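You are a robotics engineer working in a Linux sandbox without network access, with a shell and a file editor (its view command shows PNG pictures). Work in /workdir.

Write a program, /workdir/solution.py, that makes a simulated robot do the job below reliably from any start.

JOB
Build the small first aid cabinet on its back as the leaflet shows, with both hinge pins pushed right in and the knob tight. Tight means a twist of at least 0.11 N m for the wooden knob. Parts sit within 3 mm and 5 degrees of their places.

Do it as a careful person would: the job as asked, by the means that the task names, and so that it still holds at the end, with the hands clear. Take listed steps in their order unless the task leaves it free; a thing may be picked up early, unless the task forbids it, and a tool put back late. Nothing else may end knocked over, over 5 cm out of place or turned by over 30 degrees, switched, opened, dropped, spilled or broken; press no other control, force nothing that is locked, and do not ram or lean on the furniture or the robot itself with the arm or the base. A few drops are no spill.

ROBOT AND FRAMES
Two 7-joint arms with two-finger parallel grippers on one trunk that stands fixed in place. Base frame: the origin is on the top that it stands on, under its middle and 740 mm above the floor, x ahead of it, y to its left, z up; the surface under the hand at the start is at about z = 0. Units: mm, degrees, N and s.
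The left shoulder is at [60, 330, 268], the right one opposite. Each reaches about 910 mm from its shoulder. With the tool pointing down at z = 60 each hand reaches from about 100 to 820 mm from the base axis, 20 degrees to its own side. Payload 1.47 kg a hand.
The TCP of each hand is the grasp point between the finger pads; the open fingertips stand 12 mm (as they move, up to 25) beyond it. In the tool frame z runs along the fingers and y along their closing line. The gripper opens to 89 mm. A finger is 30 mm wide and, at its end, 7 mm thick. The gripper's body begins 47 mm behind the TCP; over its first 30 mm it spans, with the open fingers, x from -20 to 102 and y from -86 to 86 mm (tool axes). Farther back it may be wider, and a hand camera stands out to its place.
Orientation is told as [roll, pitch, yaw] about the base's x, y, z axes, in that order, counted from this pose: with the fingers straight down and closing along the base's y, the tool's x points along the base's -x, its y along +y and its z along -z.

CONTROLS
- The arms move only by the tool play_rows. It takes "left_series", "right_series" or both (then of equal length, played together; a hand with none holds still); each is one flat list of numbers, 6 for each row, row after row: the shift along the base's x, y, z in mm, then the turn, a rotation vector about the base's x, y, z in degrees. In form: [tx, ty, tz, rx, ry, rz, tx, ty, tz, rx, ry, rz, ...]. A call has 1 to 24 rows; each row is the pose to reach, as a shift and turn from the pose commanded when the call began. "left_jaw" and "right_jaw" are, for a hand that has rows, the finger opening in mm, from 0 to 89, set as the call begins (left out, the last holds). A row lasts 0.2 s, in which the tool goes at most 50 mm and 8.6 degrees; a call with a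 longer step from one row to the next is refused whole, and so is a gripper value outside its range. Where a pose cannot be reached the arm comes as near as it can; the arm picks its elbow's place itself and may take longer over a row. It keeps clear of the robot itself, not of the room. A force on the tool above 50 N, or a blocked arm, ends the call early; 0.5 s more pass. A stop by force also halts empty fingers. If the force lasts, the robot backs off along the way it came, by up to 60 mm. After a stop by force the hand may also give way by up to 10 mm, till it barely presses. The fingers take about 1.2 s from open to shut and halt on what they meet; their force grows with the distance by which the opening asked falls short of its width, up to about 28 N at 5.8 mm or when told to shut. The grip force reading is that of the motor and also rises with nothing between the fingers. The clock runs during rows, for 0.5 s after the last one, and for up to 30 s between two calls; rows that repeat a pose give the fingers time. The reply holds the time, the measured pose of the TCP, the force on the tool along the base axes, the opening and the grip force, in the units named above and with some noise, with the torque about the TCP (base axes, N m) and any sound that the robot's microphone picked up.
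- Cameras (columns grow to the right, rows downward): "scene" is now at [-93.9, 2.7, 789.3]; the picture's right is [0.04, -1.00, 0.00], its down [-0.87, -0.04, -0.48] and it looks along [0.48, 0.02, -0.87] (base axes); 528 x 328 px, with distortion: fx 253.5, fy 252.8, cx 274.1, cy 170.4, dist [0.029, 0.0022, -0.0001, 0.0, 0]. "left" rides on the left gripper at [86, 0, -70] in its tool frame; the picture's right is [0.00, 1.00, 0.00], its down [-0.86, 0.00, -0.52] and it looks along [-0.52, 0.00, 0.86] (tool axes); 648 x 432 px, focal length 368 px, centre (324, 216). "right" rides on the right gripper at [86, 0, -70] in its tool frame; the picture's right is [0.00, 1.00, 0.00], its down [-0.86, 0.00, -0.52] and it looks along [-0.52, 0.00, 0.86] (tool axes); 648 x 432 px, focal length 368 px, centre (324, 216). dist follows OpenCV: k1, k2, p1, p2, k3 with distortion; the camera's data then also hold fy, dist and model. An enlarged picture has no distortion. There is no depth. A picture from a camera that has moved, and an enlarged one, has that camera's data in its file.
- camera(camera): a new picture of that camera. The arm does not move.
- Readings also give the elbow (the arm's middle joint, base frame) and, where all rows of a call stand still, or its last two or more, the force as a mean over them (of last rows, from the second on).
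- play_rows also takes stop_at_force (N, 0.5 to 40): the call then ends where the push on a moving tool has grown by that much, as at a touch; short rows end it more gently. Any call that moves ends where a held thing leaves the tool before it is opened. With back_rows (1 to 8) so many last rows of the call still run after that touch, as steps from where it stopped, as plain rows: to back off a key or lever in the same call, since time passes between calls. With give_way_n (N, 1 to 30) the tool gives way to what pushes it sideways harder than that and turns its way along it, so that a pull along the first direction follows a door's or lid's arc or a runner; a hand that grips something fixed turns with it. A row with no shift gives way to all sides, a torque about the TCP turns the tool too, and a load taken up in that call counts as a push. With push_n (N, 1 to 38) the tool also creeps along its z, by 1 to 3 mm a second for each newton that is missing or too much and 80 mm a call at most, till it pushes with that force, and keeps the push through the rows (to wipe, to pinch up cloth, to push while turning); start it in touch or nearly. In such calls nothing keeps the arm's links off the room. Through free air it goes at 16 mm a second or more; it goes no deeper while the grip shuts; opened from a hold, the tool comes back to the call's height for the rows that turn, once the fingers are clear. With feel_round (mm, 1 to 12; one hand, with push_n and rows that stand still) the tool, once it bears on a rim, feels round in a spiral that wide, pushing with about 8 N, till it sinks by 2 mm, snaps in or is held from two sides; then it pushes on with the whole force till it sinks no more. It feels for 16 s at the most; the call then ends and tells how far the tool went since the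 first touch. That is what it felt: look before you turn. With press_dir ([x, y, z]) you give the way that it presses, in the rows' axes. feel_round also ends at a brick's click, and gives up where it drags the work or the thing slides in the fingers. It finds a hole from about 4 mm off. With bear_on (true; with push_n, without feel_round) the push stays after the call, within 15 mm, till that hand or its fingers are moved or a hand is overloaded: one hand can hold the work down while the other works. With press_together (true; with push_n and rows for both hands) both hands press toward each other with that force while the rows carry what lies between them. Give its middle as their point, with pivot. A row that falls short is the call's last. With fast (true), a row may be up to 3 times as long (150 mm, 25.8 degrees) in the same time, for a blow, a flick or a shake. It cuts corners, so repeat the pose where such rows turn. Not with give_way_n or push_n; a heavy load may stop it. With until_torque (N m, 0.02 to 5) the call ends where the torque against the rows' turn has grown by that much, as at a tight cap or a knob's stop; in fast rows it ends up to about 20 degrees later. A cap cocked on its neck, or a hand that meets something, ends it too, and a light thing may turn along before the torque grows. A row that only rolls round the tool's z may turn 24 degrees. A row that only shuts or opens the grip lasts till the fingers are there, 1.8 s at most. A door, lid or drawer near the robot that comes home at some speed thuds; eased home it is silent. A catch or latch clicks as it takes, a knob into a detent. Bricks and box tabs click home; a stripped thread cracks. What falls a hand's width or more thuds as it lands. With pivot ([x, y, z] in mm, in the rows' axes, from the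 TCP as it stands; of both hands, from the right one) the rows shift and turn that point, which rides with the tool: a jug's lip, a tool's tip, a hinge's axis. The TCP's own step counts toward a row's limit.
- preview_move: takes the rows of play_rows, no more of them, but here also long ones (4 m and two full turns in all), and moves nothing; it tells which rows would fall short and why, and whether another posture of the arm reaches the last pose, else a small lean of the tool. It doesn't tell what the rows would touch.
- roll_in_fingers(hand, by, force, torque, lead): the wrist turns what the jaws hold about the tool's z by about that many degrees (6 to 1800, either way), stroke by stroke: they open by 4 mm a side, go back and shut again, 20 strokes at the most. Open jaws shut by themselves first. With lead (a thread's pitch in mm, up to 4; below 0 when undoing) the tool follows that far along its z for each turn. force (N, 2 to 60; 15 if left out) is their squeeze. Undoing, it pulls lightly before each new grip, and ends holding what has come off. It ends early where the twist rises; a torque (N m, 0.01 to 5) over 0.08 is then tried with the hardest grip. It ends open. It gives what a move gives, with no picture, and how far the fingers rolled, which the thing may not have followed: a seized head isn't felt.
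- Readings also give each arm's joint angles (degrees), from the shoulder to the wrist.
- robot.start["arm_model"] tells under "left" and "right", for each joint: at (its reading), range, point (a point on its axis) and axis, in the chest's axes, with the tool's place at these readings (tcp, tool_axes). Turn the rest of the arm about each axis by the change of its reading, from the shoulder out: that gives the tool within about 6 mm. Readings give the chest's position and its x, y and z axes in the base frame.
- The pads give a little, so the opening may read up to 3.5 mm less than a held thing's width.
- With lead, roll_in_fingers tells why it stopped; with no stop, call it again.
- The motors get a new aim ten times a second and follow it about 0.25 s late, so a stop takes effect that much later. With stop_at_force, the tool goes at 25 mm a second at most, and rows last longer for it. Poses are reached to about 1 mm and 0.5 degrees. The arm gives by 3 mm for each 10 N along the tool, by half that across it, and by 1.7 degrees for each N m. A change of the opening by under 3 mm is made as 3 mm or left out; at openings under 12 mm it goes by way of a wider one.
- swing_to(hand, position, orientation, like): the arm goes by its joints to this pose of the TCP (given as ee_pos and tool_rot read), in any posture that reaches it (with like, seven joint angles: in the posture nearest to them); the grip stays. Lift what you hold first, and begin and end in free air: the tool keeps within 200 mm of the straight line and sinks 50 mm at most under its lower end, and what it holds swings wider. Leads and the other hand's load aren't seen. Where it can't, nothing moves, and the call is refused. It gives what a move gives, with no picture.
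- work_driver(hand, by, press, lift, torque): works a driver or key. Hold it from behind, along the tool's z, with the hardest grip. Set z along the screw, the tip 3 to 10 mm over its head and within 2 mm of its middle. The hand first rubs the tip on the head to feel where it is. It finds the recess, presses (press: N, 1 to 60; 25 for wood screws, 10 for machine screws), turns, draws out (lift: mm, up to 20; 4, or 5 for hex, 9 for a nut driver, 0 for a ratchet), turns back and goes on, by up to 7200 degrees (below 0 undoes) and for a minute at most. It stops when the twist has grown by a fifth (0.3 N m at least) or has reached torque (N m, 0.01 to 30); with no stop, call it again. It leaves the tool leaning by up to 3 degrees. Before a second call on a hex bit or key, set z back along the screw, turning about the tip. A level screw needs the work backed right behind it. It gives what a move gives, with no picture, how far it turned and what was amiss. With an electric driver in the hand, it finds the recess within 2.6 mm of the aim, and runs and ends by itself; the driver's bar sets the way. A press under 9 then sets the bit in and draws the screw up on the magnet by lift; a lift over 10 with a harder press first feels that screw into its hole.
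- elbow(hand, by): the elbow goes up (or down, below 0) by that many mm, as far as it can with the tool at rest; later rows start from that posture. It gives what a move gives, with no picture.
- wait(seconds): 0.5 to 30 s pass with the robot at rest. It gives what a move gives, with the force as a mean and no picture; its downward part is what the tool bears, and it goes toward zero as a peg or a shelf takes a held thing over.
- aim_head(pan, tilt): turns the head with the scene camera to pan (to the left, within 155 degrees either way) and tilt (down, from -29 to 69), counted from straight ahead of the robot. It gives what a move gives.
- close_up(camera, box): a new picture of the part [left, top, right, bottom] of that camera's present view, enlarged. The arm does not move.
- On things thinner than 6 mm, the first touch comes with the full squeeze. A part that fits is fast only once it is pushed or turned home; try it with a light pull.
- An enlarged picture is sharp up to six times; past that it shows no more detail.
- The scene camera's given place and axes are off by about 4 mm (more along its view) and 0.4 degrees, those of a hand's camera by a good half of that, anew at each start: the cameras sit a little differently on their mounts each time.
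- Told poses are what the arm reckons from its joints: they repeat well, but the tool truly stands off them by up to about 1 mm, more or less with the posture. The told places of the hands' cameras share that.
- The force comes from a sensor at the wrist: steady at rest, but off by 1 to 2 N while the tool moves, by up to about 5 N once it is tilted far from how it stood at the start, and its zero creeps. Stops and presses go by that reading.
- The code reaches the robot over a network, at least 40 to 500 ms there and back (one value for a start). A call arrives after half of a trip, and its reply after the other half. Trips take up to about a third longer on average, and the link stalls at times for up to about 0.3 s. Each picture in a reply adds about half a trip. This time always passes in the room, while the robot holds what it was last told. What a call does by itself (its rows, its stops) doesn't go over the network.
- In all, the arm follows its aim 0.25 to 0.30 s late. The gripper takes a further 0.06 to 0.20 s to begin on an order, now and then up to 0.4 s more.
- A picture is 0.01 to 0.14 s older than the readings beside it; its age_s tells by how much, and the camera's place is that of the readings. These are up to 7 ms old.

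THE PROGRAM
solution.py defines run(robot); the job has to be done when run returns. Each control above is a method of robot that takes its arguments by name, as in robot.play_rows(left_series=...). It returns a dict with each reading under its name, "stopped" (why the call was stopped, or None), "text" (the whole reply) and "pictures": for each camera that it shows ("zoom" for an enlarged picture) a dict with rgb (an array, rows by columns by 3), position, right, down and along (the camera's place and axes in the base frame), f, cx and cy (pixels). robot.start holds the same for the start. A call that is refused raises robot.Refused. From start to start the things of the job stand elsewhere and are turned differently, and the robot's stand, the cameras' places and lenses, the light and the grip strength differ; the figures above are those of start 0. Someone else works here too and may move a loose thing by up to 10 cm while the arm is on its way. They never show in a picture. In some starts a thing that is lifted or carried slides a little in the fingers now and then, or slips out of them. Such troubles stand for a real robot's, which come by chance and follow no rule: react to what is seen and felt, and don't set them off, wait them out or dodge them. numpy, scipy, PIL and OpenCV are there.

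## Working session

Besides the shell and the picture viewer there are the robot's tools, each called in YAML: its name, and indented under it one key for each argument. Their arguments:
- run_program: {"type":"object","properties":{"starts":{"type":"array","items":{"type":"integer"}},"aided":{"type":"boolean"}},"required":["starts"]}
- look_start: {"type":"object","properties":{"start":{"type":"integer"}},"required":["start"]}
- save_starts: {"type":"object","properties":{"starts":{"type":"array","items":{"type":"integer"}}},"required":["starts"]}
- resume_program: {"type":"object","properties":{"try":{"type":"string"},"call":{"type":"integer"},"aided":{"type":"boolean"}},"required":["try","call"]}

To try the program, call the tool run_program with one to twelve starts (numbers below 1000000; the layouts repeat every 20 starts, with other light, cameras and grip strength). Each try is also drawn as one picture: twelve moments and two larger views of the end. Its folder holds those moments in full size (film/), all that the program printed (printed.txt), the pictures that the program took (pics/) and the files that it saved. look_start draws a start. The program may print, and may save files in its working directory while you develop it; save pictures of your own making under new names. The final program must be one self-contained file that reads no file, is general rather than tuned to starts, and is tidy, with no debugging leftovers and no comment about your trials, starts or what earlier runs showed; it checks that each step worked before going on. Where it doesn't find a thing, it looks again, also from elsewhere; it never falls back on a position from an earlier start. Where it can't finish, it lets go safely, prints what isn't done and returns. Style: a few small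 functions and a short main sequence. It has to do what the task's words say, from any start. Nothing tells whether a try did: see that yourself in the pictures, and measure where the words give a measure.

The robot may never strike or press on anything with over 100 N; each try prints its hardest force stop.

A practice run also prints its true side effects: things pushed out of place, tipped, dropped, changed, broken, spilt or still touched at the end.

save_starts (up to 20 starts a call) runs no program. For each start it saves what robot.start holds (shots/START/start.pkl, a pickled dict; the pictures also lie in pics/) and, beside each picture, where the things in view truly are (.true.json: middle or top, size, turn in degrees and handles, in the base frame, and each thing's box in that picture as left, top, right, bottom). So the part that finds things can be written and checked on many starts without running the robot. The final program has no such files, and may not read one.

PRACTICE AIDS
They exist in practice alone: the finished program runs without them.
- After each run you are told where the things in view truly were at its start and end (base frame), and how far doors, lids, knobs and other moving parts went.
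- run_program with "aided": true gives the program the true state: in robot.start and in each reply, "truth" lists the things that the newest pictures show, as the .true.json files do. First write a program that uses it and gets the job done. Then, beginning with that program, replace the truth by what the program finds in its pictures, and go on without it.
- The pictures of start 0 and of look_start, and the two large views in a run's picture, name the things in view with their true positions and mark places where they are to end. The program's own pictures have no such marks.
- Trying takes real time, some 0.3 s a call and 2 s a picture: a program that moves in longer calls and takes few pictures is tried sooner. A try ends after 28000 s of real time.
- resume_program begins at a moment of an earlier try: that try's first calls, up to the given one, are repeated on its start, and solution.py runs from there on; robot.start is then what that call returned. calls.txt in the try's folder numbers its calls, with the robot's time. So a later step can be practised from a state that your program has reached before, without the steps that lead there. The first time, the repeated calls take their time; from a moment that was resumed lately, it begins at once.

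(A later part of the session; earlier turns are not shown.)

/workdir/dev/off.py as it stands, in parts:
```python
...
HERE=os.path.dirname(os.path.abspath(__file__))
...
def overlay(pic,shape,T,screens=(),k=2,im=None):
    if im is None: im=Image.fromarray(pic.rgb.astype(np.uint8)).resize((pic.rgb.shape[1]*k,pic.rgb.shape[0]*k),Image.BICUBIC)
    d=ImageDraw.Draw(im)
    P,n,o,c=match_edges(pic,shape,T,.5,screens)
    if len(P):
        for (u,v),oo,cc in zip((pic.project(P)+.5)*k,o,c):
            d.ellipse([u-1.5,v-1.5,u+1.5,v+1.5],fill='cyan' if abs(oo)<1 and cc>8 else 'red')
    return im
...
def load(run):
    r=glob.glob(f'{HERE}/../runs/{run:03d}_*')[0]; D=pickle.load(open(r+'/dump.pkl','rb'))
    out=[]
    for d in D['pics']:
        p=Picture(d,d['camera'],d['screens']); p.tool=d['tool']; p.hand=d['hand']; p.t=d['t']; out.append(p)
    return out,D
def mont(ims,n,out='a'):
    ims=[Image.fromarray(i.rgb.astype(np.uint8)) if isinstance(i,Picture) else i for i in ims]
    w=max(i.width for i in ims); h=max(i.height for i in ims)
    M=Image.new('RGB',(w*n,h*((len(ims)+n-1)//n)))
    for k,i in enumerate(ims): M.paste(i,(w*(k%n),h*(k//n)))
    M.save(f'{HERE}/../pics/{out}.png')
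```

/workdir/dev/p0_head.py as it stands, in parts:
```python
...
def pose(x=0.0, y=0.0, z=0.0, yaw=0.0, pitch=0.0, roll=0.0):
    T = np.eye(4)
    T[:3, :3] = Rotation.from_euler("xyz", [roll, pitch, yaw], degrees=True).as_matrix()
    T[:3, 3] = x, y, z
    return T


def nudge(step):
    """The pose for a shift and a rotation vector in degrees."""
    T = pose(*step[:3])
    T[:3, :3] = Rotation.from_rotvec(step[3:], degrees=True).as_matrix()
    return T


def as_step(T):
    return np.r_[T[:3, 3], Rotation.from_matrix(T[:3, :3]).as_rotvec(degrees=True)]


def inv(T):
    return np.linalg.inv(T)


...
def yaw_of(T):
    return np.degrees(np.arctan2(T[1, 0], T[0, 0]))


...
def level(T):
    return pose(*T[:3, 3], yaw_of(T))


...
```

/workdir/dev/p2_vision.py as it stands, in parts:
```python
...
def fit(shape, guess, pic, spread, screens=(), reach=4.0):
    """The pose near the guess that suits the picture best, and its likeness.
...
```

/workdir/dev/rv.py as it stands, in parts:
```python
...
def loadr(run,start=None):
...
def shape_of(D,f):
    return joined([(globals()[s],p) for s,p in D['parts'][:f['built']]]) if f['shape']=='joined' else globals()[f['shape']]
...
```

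View /workdir/runs/025_start0/film.png

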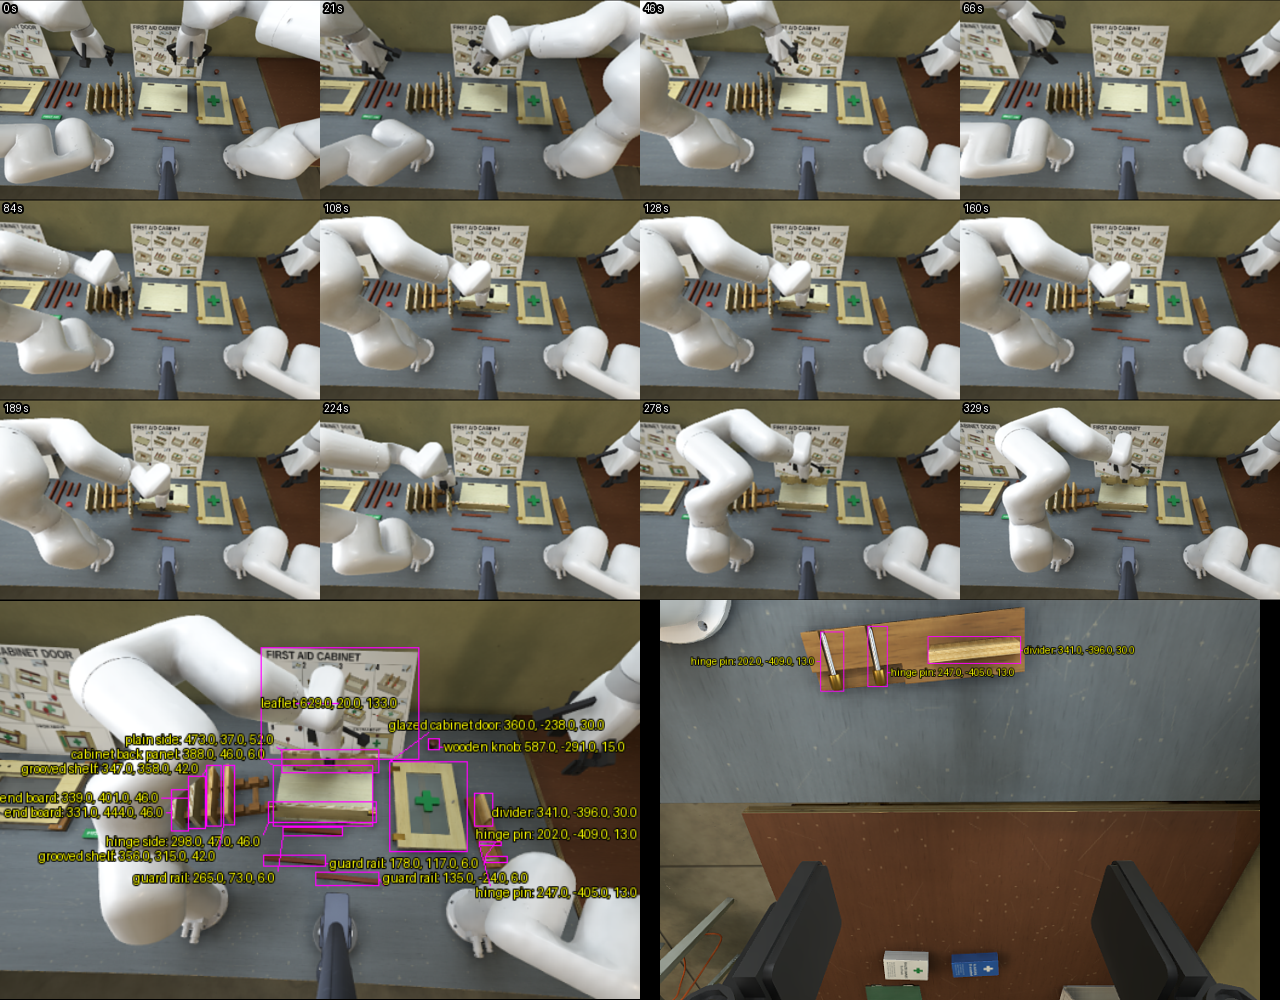

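```bash
cd /workdir/dev; grep -E "FIT take DIVIDER" ../runs/024_start{0,3,9}/log.txt | sed 's/  */ /g' | cut -c1-170 | head -12; python3 - <<'E'
from rv import *
ims=[]
for s,ns in ((0,[49]),(3,[43]),(9,[39,58,59,60])):
    P,D=loadr(24,s)
    for n in ns:
        p=P[n]; k=1; im=Image.fromarray(p.rgb.astype(np.uint8))
        for f in D['fits']:
            if f['n']==n: im=overlay(p,shape_of(D,f),f['T'],f['screens'],k=k,im=im)
        ImageDraw.Draw(im).text((5,5),f'{s}:{n}',fill='yellow'); ims.append(im)
mont(ims,3,'a')
E
```

```text
../runs/024_start0/log.txt: 1013.5 FIT take DIVIDER pic 48 moved [ 0.74 -0.47 -0.03 0. -0. 0.07] like 0.46 -> [ 342.79 -396.91 54.97 0. -0. 5.45]
../runs/024_start0/log.txt: 1024.5 FIT take DIVIDER pic 50 moved [ 0.69 -0.06 -0.02 0. 0. 0.02] like 0.46 -> [ 342.84 -396.73 54.97 0. 0. 5.41]
../runs/024_start0/log.txt: 1039.3 FIT take DIVIDER pic 52 moved [ 1. 0.01 -0.03 0. -0. 0.04] like 0.46 -> [ 342.79 -396.8 54.96 0. -0. 5.46]
../runs/024_start0/log.txt: 1054.3 FIT take DIVIDER pic 54 moved [-1. 2.55 -0.04 0. 0. 3.26] like 0.46 -> [ 342.89 -396.93 54.96 0. 0. -174.58]
../runs/024_start0/log.txt: 1066.0 FIT take DIVIDER pic 56 moved [-0.7 0.14 -0.02 0. -0. -0.02] like 0.46 -> [ 343.15 -396.82 54.98 0. -0. -174.54]
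../runs/024_start0/log.txt: 1078.4 FIT take DIVIDER pic 58 moved [ 1.48 0.1 -0.03 0. 0. 0.02] like 0.46 -> [ 343.11 -396.61 54.96 0. 0. 5.48]
../runs/024_start0/log.txt: 1091.1 FIT take DIVIDER pic 60 moved [ 0.65 -0.1 -0.01 0. 0. 0.12] like 0.46 -> [ 343.02 -396.85 54.99 0. 0. 5.46]
../runs/024_start0/log.txt: 1109.4 FIT take DIVIDER pic 63 moved [-0.68 -0.17 -0.03 -0. -0. 0.04] like 0.46 -> [ 342.6 -396.73 54.96 -0. -0. -174.57]
../runs/024_start3/log.txt: 774.4 FIT take DIVIDER pic 42 moved [ 1.41 -0.47 -0.06 0. 0. -0.09] like 0.46 -> [ 361.27 -428.8 54.94 0. 0. 4.45]
../runs/024_start3/log.txt: 787.9 FIT take DIVIDER pic 44 moved [ 1.07 0.15 -0.04 -0. 0. -0.01] like 0.46 -> [ 361.32 -428.65 54.95 -0. 0. 4.47]
../runs/024_start3/log.txt: 805.1 FIT take DIVIDER pic 46 moved [-1.32 -0.06 -0.04 -0. -0. 0.03] like 0.46 -> [ 361.13 -428.68 54.95 -0. -0. -175.57]
../runs/024_start3/log.txt: 826.7 FIT take DIVIDER pic 49 moved [-0.17 0.29 -0.04 0. -0. 0.07] like 0.46 -> [ 360.67 -428.77 54.95 0. -0. -175.57]
```

View /workdir/pics/a.png

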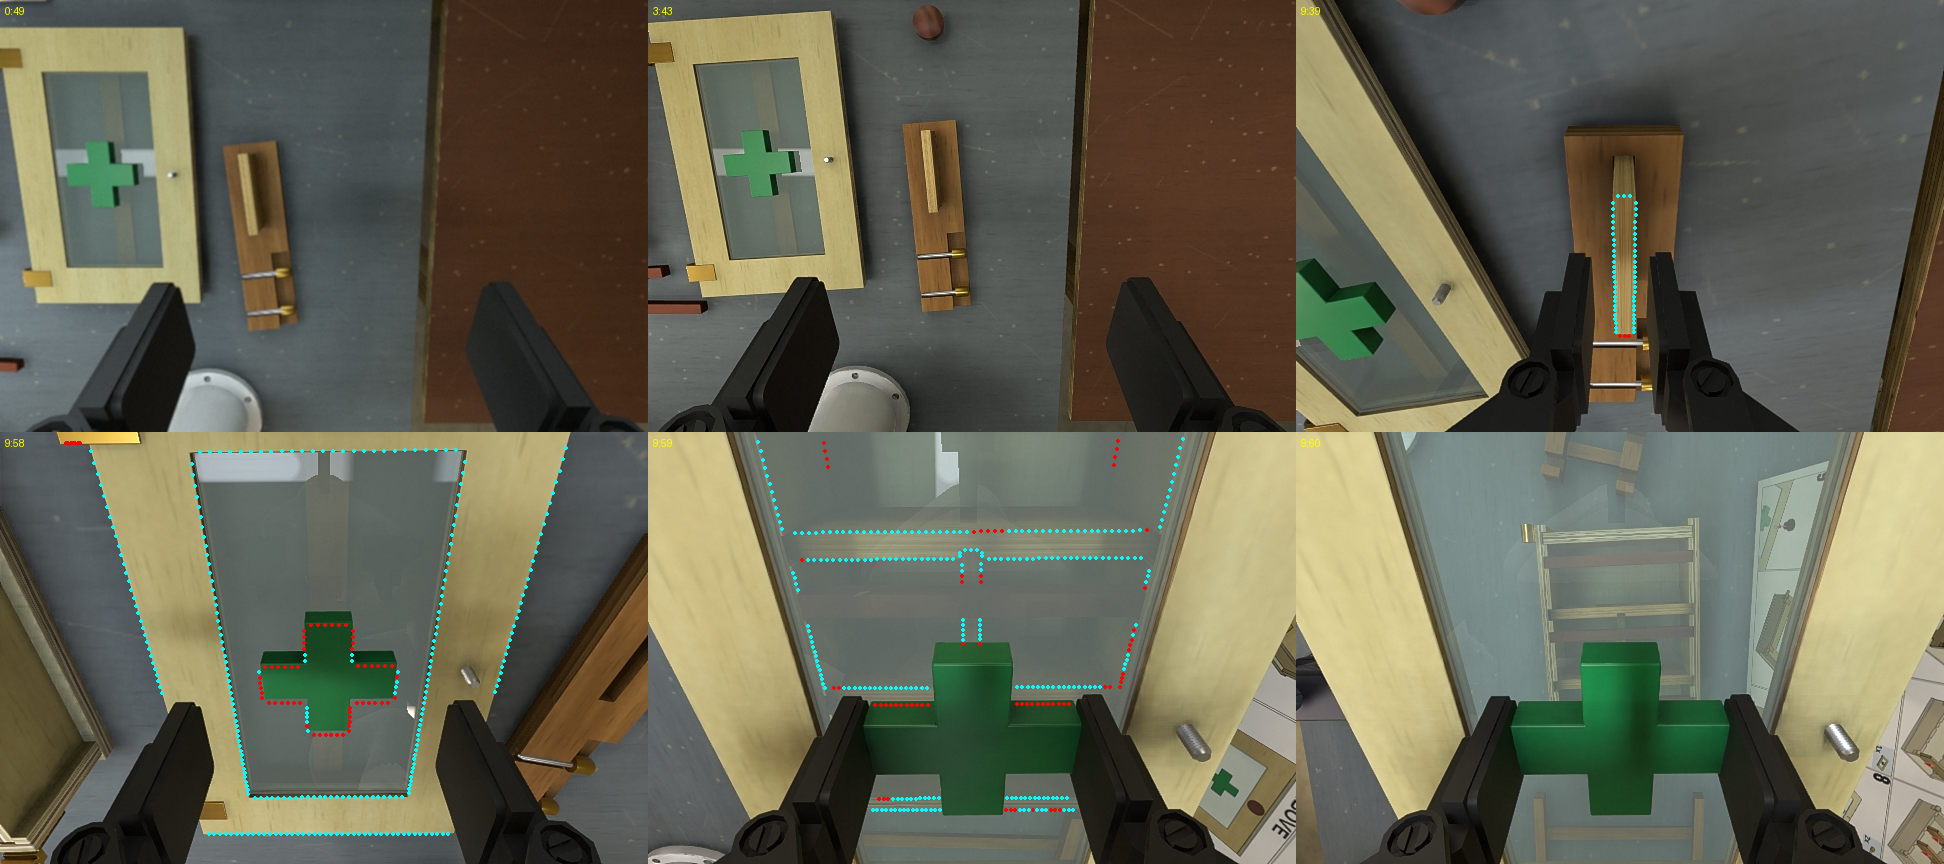

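```bash
cd /workdir/dev; W=200 ./lg 24 9 765 800; echo ...;  W=200 ./lg 24 9 843 905 | grep -v "n=3 touch=5"; python3 rv.py 24 9 51,52,54,55
```

```text
 766.2 r n=5 goal [229.44 49.91 95.58 18. 0. -85.74] err [0.33 0.11 -0.43 0.1 -0.05 -0.15] F [0.1 0. -0.1] M [-0.01 0. 0.] w 88.8 q7 3.3 
 768.0 r n=1 {'right_jaw': 22.0} goal [229.7 49.6 95.2 18.1 0. -85.9] err [0.09 -0.13 -0.06 0. -0. -0.] F [0.1 0.1 -0.3] M [-0.02 -0.01 0.] w 21.5 q7 3.3 
 768.0 PIC 51 right [229.6 49.5 95.1 18.1 0. -85.9]
 768.0 FIT take RAIL pic 51 moved [0.29 -1.66 -0.12 0.01 0. -0.22] like 0.92 -> [238.89 30.27 11.87 0.01 0. -85.97]
 769.9 r n=3 touch=5 goal [229.28 29.59 85.45 18. 0. -85.97] err [0.29 0.07 0.24 0.1 0.08 -0.06] F [0.1 0.3 -0.3] M [-0.05 -0.01 0.] w 21.5 q7 4.9 
 771.1 r n=3 touch=5 goal [229.28 29.59 85.45 18. 0. -85.97] err [-0.41 -0.1 -0.13 0.1 -0.3 0.38] F [0.2 0.1 -0.3] M [-0.01 0. 0.01] w 21.5 q7 4.4 
 772.3 r n=3 touch=5 goal [229.28 29.59 85.45 18. 0. -85.97] err [-0.7 0.02 -0.17 0.2 0.12 -0.28] F [0. 0.2 -0.5] M [-0.03 -0.03 0.] w 21.5 q7 5.3 
 773.5 r n=3 touch=5 goal [229.28 29.59 85.45 18. 0. -85.97] err [1.02 0.28 -0.25 -0.4 -0.11 -0.] F [0.1 0.2 -0.6] M [-0.03 -0.02 0.] w 21.5 q7 3.9 
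 776.5 r n=12 touch=6 goal [229.7 28.6 30.3 17.6 -0.1 -86.] err [-0.43 -0.36 0.43 -0. 0. 0.] F [0. 0.2 -0.3] M [-0.03 -0.03 0.] w 21.5 q7 12.3 
 777.9 r n=1 {'right_jaw': 0.0} goal [229.2 29. 30.6 17.6 -0.1 -86.] err [0. 0.21 0.67 0.1 0.1 -0.03] F [0.3 -0.1 2.2] M [-0.03 -0.02 -0.02] w 12.8 q7 12.3 
 779.3 r n=4 goal [229.2 29. 66.3 17.7 0. -86.] err [0.51 -0.12 -0.91 -0.1 -0.1 0.03] F [-0.1 -0.2 0.] M [0.01 -0.01 0.02] w 12.5 q7 6.5 
 779.3 >> insert right
 780.6 r n=4 goal [229.4 28.5 190. 17.6 -0.1 -86.] err [-0.52 -0.07 0.65 -0. 0. 0.] F [0.3 0.3 -0.5] M [-0.03 0. 0.] w 12.5 q7 -4.3 
 784.2 r n=14 goal [368.34 -19.2 190. -0. -0.01 -177.99] err [-0.38 -0.59 -0.8 0.1 0.21 -0.01] F [-0.1 0.1 -0.8] M [-0.03 -0.01 -0.01] w 12.5 q7 44.9 
 785.6 r n=4 goal [368.34 -19.2 138.99 0. -0.01 -177.99] err [-0.21 1.21 -0.09 -0.1 0.01 0.09] F [-0.3 0.2 -0.1] M [-0.04 -0.04 -0.01] w 12.5 q7 42.5 
 786.4 r n=1 {'right_jaw': 0.0} goal [368.6 -20.4 138.9 -0.1 0. -177.9] err [-0. -0.1 0.2 0. -0. -0.] F [-0.1 0.2 -0.2] M [-0.05 -0.01 -0.01] w 12.5 q7 42.6 
 786.4 PIC 52 right [368.6 -20.3 139.1 -0.1 0. -177.9]
 786.4 INHAND rail 52 [2.2 -0.3 -7.] tilt 11
 786.4 FIT refit joined pic 52 moved [-0.24 -0.32 -0.47 -0.05 0.09 0.09] like 0.91 -> [366.22 49.01 11.46 -0.05 0.09 -87.91]
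 787.8 r n=3 goal [368.26 -22.97 126.99 0. -0.01 -177.91] err [0.66 0.01 -0.09 -0.1 0.01 0.01] F [0.1 0. -0.4] M [-0.02 0.02 -0.01] w 12.5 q7 42.0 
 791.5 r n=16 touch=2 goal [367.6 -23. 104.9 -0.1 0. -177.9] err [-0.05 -1.5 2.3 0.1 -0.1 -0.] F [0.2 0.5 -0.3] M [-0.05 0.02 -0.02] w 12.0 q7 41.1 STOP16 by as much as was asked; the commanded pose n
 791.5 offset rail [0.64 2.51 10.21] 661
 792.7 r n=3 touch=5 goal [368.12 -18.97 109.2 0. -0.01 -177.91] err [-0.36 0.64 0.5 -0.2 -0.09 -0.29] F [0.1 -2.4 -0.1] M [-0.13 -0.06 -0.22] w 12.0 q7 41.3 
 793.9 r n=3 touch=5 goal [368.12 -18.97 109.2 0. -0.01 -177.91] err [-0.38 0.14 0.1 0.3 0.21 0.01] F [-0.1 -2.6 0.7] M [-0.09 -0.07 -0.21] w 12.0 q7 41.8 
 795.1 r n=3 touch=5 goal [368.12 -18.97 109.2 0. -0.01 -177.91] err [0.1 -0.47 0.1 0. -0.29 0.21] F [-0.1 -1.4 0.1] M [-0.12 -0.12 -0.15] w 12.0 q7 40.9 
 796.3 r n=3 touch=5 goal [368.12 -18.97 109.2 0. -0.01 -177.91] err [0.4 -0.38 0.1 -0.3 -0.09 0.11] F [0.1 -1.1 0.2] M [-0.07 -0.01 -0.11] w 12.0 q7 41.1 
 797.7 r n=6 touch=2 goal [367.7 -18.6 102.3 -0.3 -0.1 -177.8] err [0.13 0.48 3.9 0. -0.1 0.1] F [0.6 -0.3 -0.2] M [-0.03 0.08 -0.05] w 12.0 q7 40.6 STOP4 by as much as was asked; the commanded pose n
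 797.7 offset rail [0.58 0.02 11.] 665
 798.9 r n=3 touch=5 goal [368.14 -19.67 109.2 0. -0.01 -177.91] err [-0.49 -0.85 0.3 -0.1 0.31 0.01] F [0. 0.2 -0.3] M [-0.05 0. -0.01] w 12.0 q7 41.5 
...
 845.3 r n=6 touch=2 goal [369.1 -20. 101.5 0. 0.2 -177.9] err [-0.53 -0.58 1.2 0. 0.1 -0.1] F [-0.1 0.5 0.3] M [-0.04 -0.01 0.01] w 12.0 q7 41.6 STOP6 by as much as was asked; the commanded pose now 
 845.3 offset rail [-1.56 0.49 7.5] 665
 845.3 offset rail [-1.56 0.49 7.5] 670
 846.6 r n=4 touch=8 goal [369.6 -19.4 91.2 0. 0.3 -178.] err [-0.03 -0. 6.6 0. 0.2 -0.1] F [-0.6 -0.1 0.5] M [-0.02 0.03 0.01] w 12.0 q7 41.7 STOP4 by as much as was asked; the commanded pose now lie
 846.6 offset rail [-1.62 0.49 2.61] 671
 846.6 offset rail [-1.62 0.49 2.61] 670
 847.8 r n=3 touch=8 goal [369.6 -19.4 91.19 0. 0.5 -178.1] err [-1.07 -0.37 6.6 0. 0.1 -0.] F [-0.2 -0.1 0.5] M [-0.05 0.09 0.] w 12.0 q7 41.7 STOP3 by as much as was asked; the commanded pose now li
 847.8 offset rail [-2.66 0.12 2.61] 671
 847.8 offset rail [-2.66 0.12 2.61] 670
 848.9 r n=3 touch=8 goal [370.6 -19. 91.19 0. 0.6 -178.1] err [-0.87 -0.07 6.5 0. 0.1 0.] F [-0.3 -0.2 0.5] M [0. 0.04 0.] w 12.0 q7 41.7 STOP3 by as much as was asked; the commanded pose now lies on
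 848.9 offset rail [-3.5 0.05 2.51] 671
 848.9 TROUBLE the rail sticks
 852.5 r n=15 touch=15 goal [371.4 -18.9 167.7 0. 0.7 -178.1] err [0.31 0.29 -0.1 0. -0. -0.] F [-0.2 -0.2 -0.4] M [0.02 -0.04 -0.02] w 12.0 q7 44.1 
 853.4 r n=1 goal [371.1 -19.2 190. 0. 0.7 -178.1] err [-0.21 -0.19 0.1 0. -0. -0.] F [0.3 0.1 -0.8] M [-0.03 0.04 -0.01] w 12.0 q7 44.5 
 856.8 r n=14 goal [229.2 29. 190. 17.7 0. -86.] err [-0.45 -0.79 0.04 0.1 -0. 0.32] F [-0.1 0.3 -0.4] M [-0.05 -0.03 -0.01] w 12.0 q7 -6.6 
 858.4 r n=5 goal [229.2 29. 76.3 17.7 0. -86.] err [1.05 0.72 -0.13 -0.1 0.03 -0.22] F [0.1 0.2 -0.6] M [-0.03 -0.01 0.] w 12.0 q7 5.1 
 866.0 r n=10 touch=5 goal [229.5 28.7 30.8 18.1 -0.1 -85.9] err [-0.78 0.62 1.06 0. 0.25 -0.19] F [-0.2 0.3 0.4] M [-0.06 -0.03 -0.02] w 12.0 q7 14.9 STOP10 by as much as was asked; the commanded pos
 867.2 r n=1 {'right_jaw': 20.0} goal [229.7 29.5 32. 18.1 0.2 -86.] err [0.1 -0.04 -0.09 -0. 0. 0.] F [0. 0.2 -0.3] M [-0.03 -0.04 0.] w 20.0 q7 14.9 
 868.8 r n=5 goal [229.7 29.4 91.9 18.1 0.2 -86.] err [0.14 -0.8 0.47 0.1 0. -0.] F [-0.1 0.4 -0.7] M [-0.05 -0.07 -0.01] w 20.0 q7 3.7 
 868.8 >> find right rail
 870.6 r n=1 {'right_jaw': 89.0} goal [228.8 29.2 92.1 18.2 0.2 -86.] err [0.01 0.06 -0.13 -0. 0. -0.] F [0.1 0.4 -0.7] M [-0.06 -0.03 -0.01] w 88.8 q7 3.7 
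 871.8 r n=3 goal [228.9 29.2 190. 18.2 0.2 -86.] err [0.54 0.47 -0.36 -0.1 0.1 -0.03] F [0.2 -0.3 -0.5] M [0.02 -0.01 0.01] w 88.8 q7 -7.0 
 875.2 r n=14 goal [209.41 -18.89 329.69 0. 21. -180.] err [0.01 -0.89 0.55 -0.1 -0.1 -0.] F [-0.1 0.1 -0.7] M [-0.01 -0.06 0.] w 88.8 q7 74.6 
 876.4 r n=3 goal [209.41 -18.89 329.69 0. 21. -180.] err [-1.01 0.01 0.15 -0.07 -0.2 0.19] F [0. 0.1 -0.6] M [-0.02 -0.05 0.] w 88.8 q7 74.3 
 876.4 PIC 53 right [210.3 -18.9 330.2 0. 20.8 -179.8]
 876.4 cand RAIL 53 0.94 [240.56 30.34 -86.06]
 876.4 cand RAIL 53 0.94 [240.56 30.34 93.94]
 876.4 cand RAIL 53 0.89 [371.23 82.96 2.24]
 876.4 cand RAIL 53 0.89 [371.23 82.96 -177.76]
 876.4 cand RAIL 53 0.69 [367.13 181.31 2.22]
 876.4 cand RAIL 53 0.69 [367.13 181.31 -177.78]
 876.4 >> take right rail
 880.7 r n=14 goal [229.59 49.63 190. 18. -0. -86.06] err [0.17 -0.89 0.18 0.3 0.21 -0.32] F [-0.1 0.1 0.] M [-0.01 -0.02 0.01] w 88.8 q7 -5.8 
 882.3 r n=5 goal [229.59 49.63 95.57 18. -0. -86.06] err [0.39 0.36 -1.45 -0.3 -0.05 0.19] F [-0.1 0.2 -0.4] M [-0.02 -0.04 0.] w 88.8 q7 2.4 
 884.1 r n=1 {'right_jaw': 22.0} goal [230.4 49.3 94.3 17.7 -0.1 -85.9] err [-0.01 0.12 0.7 0. 0. -0.] F [-0.1 -0.3 -0.7] M [0.04 -0.05 0.02] w 21.5 q7 2.3 
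 884.1 PIC 54 right [230.3 49.3 95. 17.7 -0.1 -85.9]
 884.1 FIT take RAIL pic 54 moved [-0.46 -0.88 -0.12 0.01 0. -0.04] like 0.92 -> [239.66 30.73 11.86 0.01 0. -86.1]
 892.6 r n=12 touch=6 goal [229.9 30.1 30.7 17.8 -0.4 -85.9] err [0.08 -0.44 -0.7 0. -0. -0.] F [-0.2 0.3 -0.4] M [-0.04 -0.05 -0.01] w 21.5 q7 14.5 
 894.0 r n=1 {'right_jaw': 0.0} goal [229.7 30. 29.9 17.8 -0.4 -85.9] err [-0.12 0.06 1.45 -0. 0.1 -0.03] F [-0.2 -0.2 2.3] M [-0.02 -0.03 0.01] w 12.8 q7 14.4 
 895.4 r n=4 goal [229.3 30.1 66.3 17.8 -0.3 -85.9] err [0.22 0.06 -1.07 0. -0.1 0.03] F [0.3 0.2 -0.5] M [-0.03 0.01 0.] w 12.5 q7 7.0 
 895.4 >> insert right
 896.8 r n=4 goal [229.7 29.9 190. 17.8 -0.4 -85.9] err [0.49 -0.16 -0.06 -0.1 -0. -0.] F [0.4 0.5 -0.7] M [-0.08 0.02 -0.01] w 12.5 q7 -7.6 
 900.2 r n=14 goal [368.78 -18.95 190. 0. -0.23 -177.91] err [-0.43 -0.23 -0.4 0.2 0.12 -0.39] F [-0.4 0.3 -0.1] M [-0.06 -0.06 -0.01] w 12.5 q7 44.2 
 901.6 r n=4 goal [368.78 -18.95 139.18 0. -0.23 -177.91] err [0.08 0.15 0.02 0. 0.03 0.21] F [-0.2 0.2 -0.4] M [-0.04 -0.02 -0.01] w 12.5 q7 42.5 
 902.5 r n=1 {'right_jaw': 0.0} goal [368.7 -19.1 139.2 0. -0.2 -177.7] err [-0.1 -0.1 0.1 -0. -0. 0.] F [-0.1 0.2 -0.5] M [-0.04 -0.02 -0.01] w 12.5 q7 42.5 
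 902.5 PIC 55 right [368.8 -19. 139.3 0. -0.2 -177.7]
 902.5 INHAND rail 55 [2.7 -0.1 -7.1] tilt 9
 902.5 FIT refit joined pic 55 moved [-1.25 0.28 -0.66 -0.06 0.1 0.36] like 0.91 -> [366.46 50.26 11.28 -0.06 0.1 -87.55]
 903.8 r n=3 goal [369.61 -21.67 127.18 0. -0.23 -177.55] err [0.02 0.23 -0.38 -0. 0.03 -0.15] F [-0.1 0. -0.4] M [-0.01 -0.02 -0.02] w 12.5 q7 42.0 
```

View /workdir/pics/a.png

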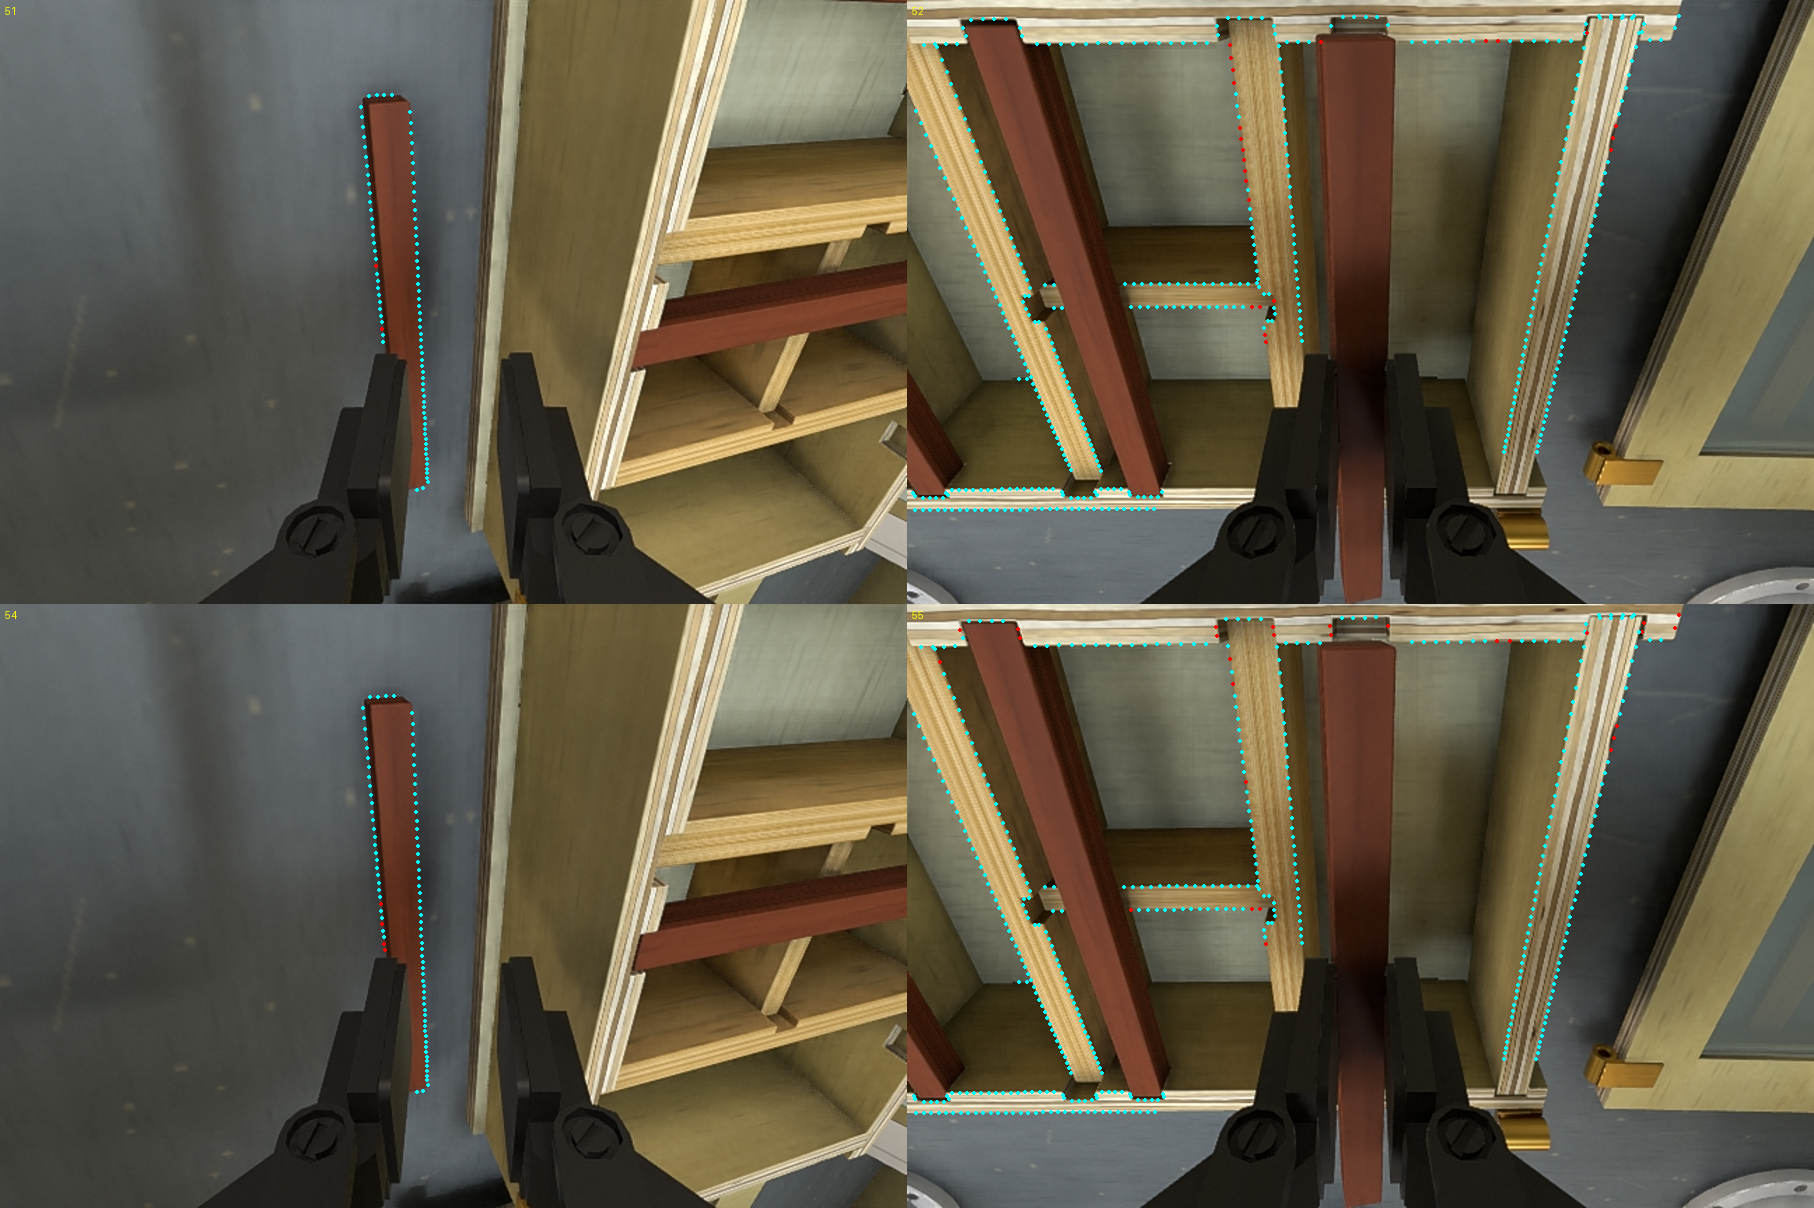

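```bash
cd /workdir/dev; cat > bias.py <<'E'
from rv import *
import sys
for run,s in [(int(a.split(':')[0]),int(a.split(':')[1])) for a in sys.argv[1:]]:
    r=glob.glob(f'{HERE}/../runs/{run:03d}_start{s}')[0]; D=pickle.load(open(r+'/dump.pkl','rb'))
    print('start',s)
    for f in D['fits']:
        p=D['pics'][f['n']]
        if f['who']=='refit' and p['part'] and p['part']!='door' and p['truth']:
            H=p['tool']; P=H@p['held']
            c=[x for x in p['truth'] if p['part'].split()[-1] in x['name']]; b=[x for x in p['truth'] if 'back' in x['name']]
            if not c or not b: continue
            x=min(c,key=lambda x:np.linalg.norm(x['centre']-P[:3,3]))
            e1=H[:3,:3].T@(np.array(x['centre'])-P[:3,3]); e2=H[:3,:3].T@(np.array(b[0]['centre'])-f['T'][:3,3])
            print(f"  {p['hand']:5s} {p['part']:11s} part {e1[:2].round(1)} cab {e2[:2].round(1)} rel {(e1-e2)[:2].round(1)}")
E
python3 bias.py 24:0 24:3 24:9 24:19
```

```text
start 0
  left  hinge side  part [ 1.1 -6.6] cab [-0.3 -1.8] rel [ 1.4 -4.8]
  left  plain side  part [1.8 0. ] cab [-0.7  1.9] rel [ 2.5 -1.9]
  left  plain side  part [ 0.  -0.5] cab [-0.3  1.9] rel [ 0.3 -2.4]
  left  plain side  part [ 1.5 -0.2] cab [-0.2  2.1] rel [ 1.6 -2.3]
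  left  plain side  part [ 1.7 -0.5] cab [-0.3  2. ] rel [ 2.  -2.4]
  left  end board   part [ 1.  -0.2] cab [1.  0.2] rel [ 0.  -0.4]
  left  end board   part [ 1.8 -0.4] cab [1.6 0.7] rel [ 0.3 -1.1]
  left  shelf       part [ 1.9 -0.4] cab [1.5 0.5] rel [ 0.4 -0.9]
  left  shelf       part [ 0.7 -0.3] cab [-1.6  0. ] rel [ 2.3 -0.3]
start 3
  left  hinge side  part [ 1.  -6.7] cab [-0.5 -1.1] rel [ 1.6 -5.7]
  left  hinge side  part [ 0.5 -7. ] cab [-0.7 -1.1] rel [ 1.2 -5.9]
  left  plain side  part [0.6 0.4] cab [1.  1.1] rel [-0.4 -0.6]
  left  end board   part [1.2 0.1] cab [ 1.8 -1.4] rel [-0.6  1.5]
  left  end board   part [ 1.4 -0.2] cab [ 1.6 -1. ] rel [-0.2  0.8]
  left  shelf       part [ 1.1 -0.2] cab [ 1.6 -1.5] rel [-0.5  1.3]
  left  shelf       part [0.4 0.2] cab [-0.8  1.2] rel [ 1.2 -1. ]
start 9
  left  hinge side  part [-1.1 -6.7] cab [0.4 1.2] rel [-1.5 -7.9]
  left  plain side  part [-1.7  0.1] cab [-0.2 -1.3] rel [-1.5  1.4]
  left  end board   part [-1.5 -0.3] cab [-0.6 -0.3] rel [-0.9  0. ]
  left  end board   part [-1.1  0.2] cab [-0.5  0.3] rel [-0.5 -0.2]
  left  shelf       part [-1.7 -0.1] cab [-0.3  0.3] rel [-1.4 -0.4]
  left  shelf       part [-1.4 -0. ] cab [ 0.7 -0.3] rel [-2.1  0.2]
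  right divider     part [0.5 0.2] cab [ 2.  -0.8] rel [-1.5  1. ]
  right rail        part [1.6 0.5] cab [1.9 2.2] rel [-0.3 -1.7]
  right rail        part [2.6 0.4] cab [1.5 1.9] rel [ 1.1 -1.5]
  right rail        part [ 2.2 -0.3] cab [1.3 2. ] rel [ 0.9 -2.3]
  right rail        part [ 2.7 -0.1] cab [0.5 2.2] rel [ 2.2 -2.4]
start 19
  left  hinge side  part [1.  6.1] cab [ 0.5 -1.4] rel [0.6 7.6]
  left  plain side  part [-1.5  0.5] cab [ 0.3 -1.1] rel [-1.8  1.7]
  left  plain side  part [-1.2  0.4] cab [ 0.5 -1.8] rel [-1.7  2.2]
```

```bash
cd /workdir/dev; cat off.py | head -40; cat > tilt.py <<'E'
from rv import *
import sys
def outward(p): return np.degrees(np.arctan2(p.tool[1,3]-330*(1 if p.hand=='left' else -1),p.tool[0,3]-60))
for run,s in [(24,0),(24,3),(24,9),(24,19)]:
    P,D=loadr(run,s); print('start',s)
    for f in D['fits']:
        if f['who']=='refit' and f['like']>.6:
            p=P[f['n']]; b=[x for x in p.truth if 'back' in x['name']]
            if not b: continue
            sh=shape_of(D,f); c=np.array(b[0]['centre'])+(0,0,6)
            T,like=fit(sh,f['T'],p,(3,3,3,.5,.5,1),f['screens'],reach=2)
            tl=as_step(level(T)@inv(T))[3:]
            piv=pose(*p.tool[:3,3]); T2=piv@nudge(np.r_[0,0,0,tl])@inv(piv)@T
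            print(f"  {p.hand:5s} {str(p.part):11s} z{p.tool[2,3]:.0f} yaw {yaw_of(p.tool):5.0f} old {(f['T'][:3,3]-c).round(1)} free {(T[:3,3]-c).round(1)} tilt {tl[:2].round(2)} lev {(T2[:3,3]-c).round(1)}")
E
python3 tilt.py
```

```text
import sys,pickle,glob,json
import numpy as np
from PIL import Image, ImageDraw
import os
HERE=os.path.dirname(os.path.abspath(__file__))
for f in sorted(glob.glob(HERE+'/p[0-9]_*.py')): exec(compile(open(f).read(),f,'exec'))
np.set_printoptions(precision=2,suppress=True,linewidth=170)
def campose(d):
    T=np.eye(4); M=np.c_[d['right'],d['down'],d['along']]; T[:3,:3]=Rotation.from_matrix(M).as_matrix(); T[:3,3]=d['position']; return T
def overlay(pic,shape,T,screens=(),k=2,im=None):
    if im is None: im=Image.fromarray(pic.rgb.astype(np.uint8)).resize((pic.rgb.shape[1]*k,pic.rgb.shape[0]*k),Image.BICUBIC)
    d=ImageDraw.Draw(im)
    P,n,o,c=match_edges(pic,shape,T,.5,screens)
    if len(P):
        for (u,v),oo,cc in zip((pic.project(P)+.5)*k,o,c):
            d.ellipse([u-1.5,v-1.5,u+1.5,v+1.5],fill='cyan' if abs(oo)<1 and cc>8 else 'red')
    return im
def xyy(T): return np.r_[T[:3,3],Rotation.from_matrix(T[:3,:3]).as_euler('xyz',degrees=True)]
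def load(run):
    r=glob.glob(f'{HERE}/../runs/{run:03d}_*')[0]; D=pickle.load(open(r+'/dump.pkl','rb'))
    out=[]
    for d in D['pics']:
        p=Picture(d,d['camera'],d['screens']); p.tool=d['tool']; p.hand=d['hand']; p.t=d['t']; out.append(p)
    return out,D
def mont(ims,n,out='a'):
    ims=[Image.fromarray(i.rgb.astype(np.uint8)) if isinstance(i,Picture) else i for i in ims]
    w=max(i.width for i in ims); h=max(i.height for i in ims)
    M=Image.new('RGB',(w*n,h*((len(ims)+n-1)//n)))
    for k,i in enumerate(ims): M.paste(i,(w*(k%n),h*(k//n)))
    M.save(f'{HERE}/../pics/{out}.png')
start 0
  left  hinge side  z171 yaw   -91 old [ 1.8 -0.4 -1. ] free [ 1.6 -0.3 -1. ] tilt [-0.02  0.19] lev [ 1.1 -0.4 -1.2]
  left  None        z124 yaw   -91 old [ 1.3 -0.1 -0.9] free [ 1.3  0.1 -0.7] tilt [-0.03  0.05] lev [ 1.2  0.  -0.7]
  left  plain side  z172 yaw    89 old [ 1.9  0.7 -1.3] free [ 1.8  0.7 -1.4] tilt [0.03 0.44] lev [ 0.6  0.8 -1. ]
  left  plain side  z171 yaw    89 old [ 1.9  0.3 -1.4] free [ 1.8  0.3 -1.4] tilt [0.02 0.41] lev [ 0.6  0.3 -1. ]
  left  plain side  z171 yaw    89 old [ 2.1  0.1 -1.3] free [ 2.   0.2 -1.3] tilt [0.05 0.4 ] lev [ 0.9  0.3 -0.9]
  left  plain side  z171 yaw    89 old [ 2.   0.3 -1.2] free [ 1.9  0.3 -1.3] tilt [0.02 0.4 ] lev [ 0.8  0.4 -0.9]
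  left  None        z129 yaw    89 old [ 1.5  0.5 -1.3] free [ 1.6  0.2 -1.1] tilt [0.07 0.24] lev [ 1.1  0.4 -0.8]
  left  end board   z158 yaw   179 old [ 1.   0.2 -1.2] free [ 1.1  0.  -1.1] tilt [0.05 0.1 ] lev [ 0.8  0.2 -0.9]
  left  None        z122 yaw   179 old [ 0.8  0.3 -1. ] free [ 0.9  0.2 -0.9] tilt [0.09 0.12] lev [ 0.7  0.4 -0.7]
  left  end board   z157 yaw   179 old [ 1.6  0.7 -1.4] free [ 1.7  0.8 -1.3] tilt [-0.05  0.14] lev [ 1.3  0.7 -1.2]
  left  None        z121 yaw   179 old [ 1.7  0.5 -1.2] free [ 1.5  0.6 -1.3] tilt [-0.08 -0.11] lev [ 1.7  0.4 -1.1]
  left  shelf       z150 yaw   179 old [ 1.5  0.5 -1.5] free [ 1.6  0.5 -1.5] tilt [0.13 0.15] lev [ 1.2  0.8 -1.6]
  left  None        z116 yaw   179 old [ 1.3  0.8 -1.3] free [ 1.3  0.5 -1. ] tilt [ 0.41 -0.15] lev [ 1.5  1.3 -1.3]
  left  shelf       z151 yaw    -1 old [ 1.6 -0.  -0.8] free [ 1.8 -0.1 -0.8] tilt [0.11 0.22] lev [ 1.2  0.2 -0.7]
  left  None        z115 yaw    -1 old [ 1.4  0.2 -0.6] free [ 1.6  0.1 -0.6] tilt [0.04 0.29] lev [ 1.   0.2 -0.5]
start 3
  left  hinge side  z172 yaw   -94 old [ 1.  -0.6  0.3] free [ 0.9 -0.6  0.2] tilt [-0.04  0.18] lev [ 0.4 -0.7  0.1]
  left  hinge side  z172 yaw   -94 old [ 1.  -0.8  0.2] free [ 0.9 -0.8 -0. ] tilt [-0.07  0.19] lev [ 0.4 -1.  -0.1]
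  left  None        z126 yaw   -94 old [ 0.8 -1.6  0.4] free [ 0.9 -1.4  0.6] tilt [-0.13  0.15] lev [ 0.6 -1.7  0.4]
  left  plain side  z172 yaw    86 old [ 0.9 -1.1  0.4] free [ 0.9 -1.1  0.4] tilt [0.11 0.36] lev [-0.1 -0.8  0.9]
  left  None        z122 yaw    86 old [ 1.  -1.1  0.2] free [ 1.  -1.2  0.3] tilt [ 0.   -0.02] lev [ 1.  -1.2  0.3]
  left  end board   z159 yaw   176 old [ 1.6 -1.5  0.3] free [ 1.7 -1.6  0.5] tilt [0.14 0.07] lev [ 1.6 -1.3  0.7]
  left  None        z123 yaw   176 old [ 1.7 -1.5  0.6] free [ 1.6 -1.2  1.2] tilt [-0.33 -0.19] lev [ 2.  -1.8  0.5]
  left  end board   z158 yaw   176 old [ 1.5 -1.1  0.5] free [ 1.7 -0.9  0.7] tilt [-0.06 -0.  ] lev [ 1.7 -1.1  0.8]
  left  None        z122 yaw   176 old [ 1.5 -1.3  0.4] free [ 1.2 -1.2 -0.1] tilt [-0.23 -0.26] lev [ 1.7 -1.6  0.3]
  left  shelf       z152 yaw   176 old [ 1.5 -1.7  0.3] free [ 1.5 -1.6  0.2] tilt [ 0.3  -0.18] lev [ 1.9 -0.9 -0. ]
  left  None        z116 yaw   176 old [ 1.5 -1.6  0.3] free [ 1.5 -1.7  0.4] tilt [ 0.21 -0.18] lev [ 1.8 -1.4  0.2]
  left  shelf       z152 yaw    -4 old [ 0.7 -1.3  0.4] free [ 0.6 -1.2  0.5] tilt [-0.12 -0.16] lev [ 1.  -1.5  0.4]
  left  None        z116 yaw    -4 old [ 0.9 -1.6  0.4] free [ 0.8 -1.2  1. ] tilt [-0.58  0.06] lev [ 0.7 -2.3  0.5]
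start 9
  left  hinge side  z172 yaw   -88 old [-1.2  0.3 -0. ] free [-1.2  0.3 -0.2] tilt [-0.1   0.15] lev [-1.7  0.  -0.2]
  left  None        z122 yaw   -88 old [-1.2 -0.2  0.2] free [-1.1 -0.   0.4] tilt [-0.14  0.11] lev [-1.3 -0.3  0.2]
  left  plain side  z172 yaw    92 old [-1.3  0.2  0.1] free [-1.3  0.2  0.3] tilt [-0.07  0.38] lev [-2.3 -0.   0.6]
  left  None        z122 yaw    92 old [-0.5 -0.1  0.1] free [-0.5 -0.1  0.1] tilt [-0.05  0.01] lev [-0.5 -0.2  0.1]
  left  end board   z157 yaw  -178 old [-0.6 -0.4  0.4] free [-0.5 -0.6  0.6] tilt [ 0.13 -0.1 ] lev [-0.3 -0.2  0.9]
  left  None        z122 yaw  -178 old [-1.1 -0.3  0.3] free [-1.2 -0.4  0.2] tilt [ 0.12 -0.12] lev [-0.9 -0.1  0.5]
  left  end board   z158 yaw  -178 old [-0.5  0.3  0.3] free [-0.4  0.2  0.5] tilt [ 0.12 -0.03] lev [-0.4  0.5  0.2]
  left  None        z122 yaw  -178 old [0.4 0.3 0.3] free [0.4 0.1 0.5] tilt [ 0.16 -0.07] lev [0.5 0.4 0.2]
  left  shelf       z151 yaw  -178 old [-0.3  0.3  0.1] free [-0.   0.2  0.1] tilt [0.31 0.24] lev [-0.6  1.  -0.1]
  left  None        z115 yaw  -178 old [-0.3  0.   0.4] free [-0.3 -0.   0.5] tilt [ 0.12 -0.05] lev [-0.2  0.2  0.4]
  left  shelf       z152 yaw     2 old [-0.7  0.2  0.3] free [-0.9  0.2  0.4] tilt [-0.27 -0.11] lev [-0.6 -0.4  0.2]
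  left  None        z116 yaw     2 old [-1.   0.1  0.2] free [-0.9  0.1  0.3] tilt [-0.22  0.21] lev [-1.3 -0.3  0.2]
  right divider     z140 yaw   -88 old [ 0.7  2.  -0.3] free [ 0.7  2.  -0.3] tilt [-0.01 -0.1 ] lev [ 1.   2.  -0.3]
  right None        z112 yaw   -88 old [ 0.6  2.3 -0.5] free [ 0.7  2.3 -0.5] tilt [-0.13  0.1 ] lev [ 0.5  2.1 -0.5]
  right rail        z134 yaw  -178 old [ 1.8  2.2 -0.5] free [ 1.7  2.2 -0.6] tilt [-0.03 -0.11] lev [ 2.   2.2 -0.5]
  right None        z148 yaw  -178 old [ 1.6  2.  -0.6] free [ 1.3  2.  -0.8] tilt [-0.08 -0.26] lev [ 1.9  1.8 -0.6]
  right rail        z134 yaw  -178 old [ 1.4  2.  -0.8] free [ 1.3  2.  -1. ] tilt [ 0.   -0.07] lev [ 1.5  2.  -1. ]
  right None        z148 yaw  -178 old [ 1.5  1.8 -0.8] free [ 1.4  1.8 -0.9] tilt [-0.02 -0.11] lev [ 1.7  1.7 -0.9]
  right rail        z139 yaw  -178 old [ 1.2  2.  -0.5] free [ 1.2  2.1 -0.6] tilt [-0.24 -0.05] lev [ 1.3  1.6 -0.9]
  right rail        z139 yaw  -178 old [ 0.5  2.3 -0.7] free [ 0.4  2.4 -0.8] tilt [-0.26 -0.09] lev [ 0.6  1.8 -1.1]
  right None        z158 yaw  -178 old [ 0.4  2.  -0.5] free [ 0.3  2.  -0.6] tilt [-0.06 -0.19] lev [ 0.8  1.9 -0.7]
start 19
  left  hinge side  z173 yaw    90 old [-1.4 -0.5  0.2] free [-1.5 -0.5  0.2] tilt [-0.05  0.03] lev [-1.5 -0.6  0.1]
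  left  None        z121 yaw    90 old [-1.6 -1.1  0.3] free [-1.6 -1.2  0.5] tilt [0.02 0.  ] lev [-1.6 -1.1  0.5]
  left  plain side  z172 yaw    90 old [-1.1 -0.3  0.6] free [-0.9 -0.4  0.8] tilt [-0.13  0.  ] lev [-0.9 -0.7  0.6]
  left  plain side  z173 yaw    91 old [-1.8 -0.5  0.2] free [-1.8 -0.6  0.1] tilt [-0.03 -0.26] lev [-1.  -0.7 -0.2]
```

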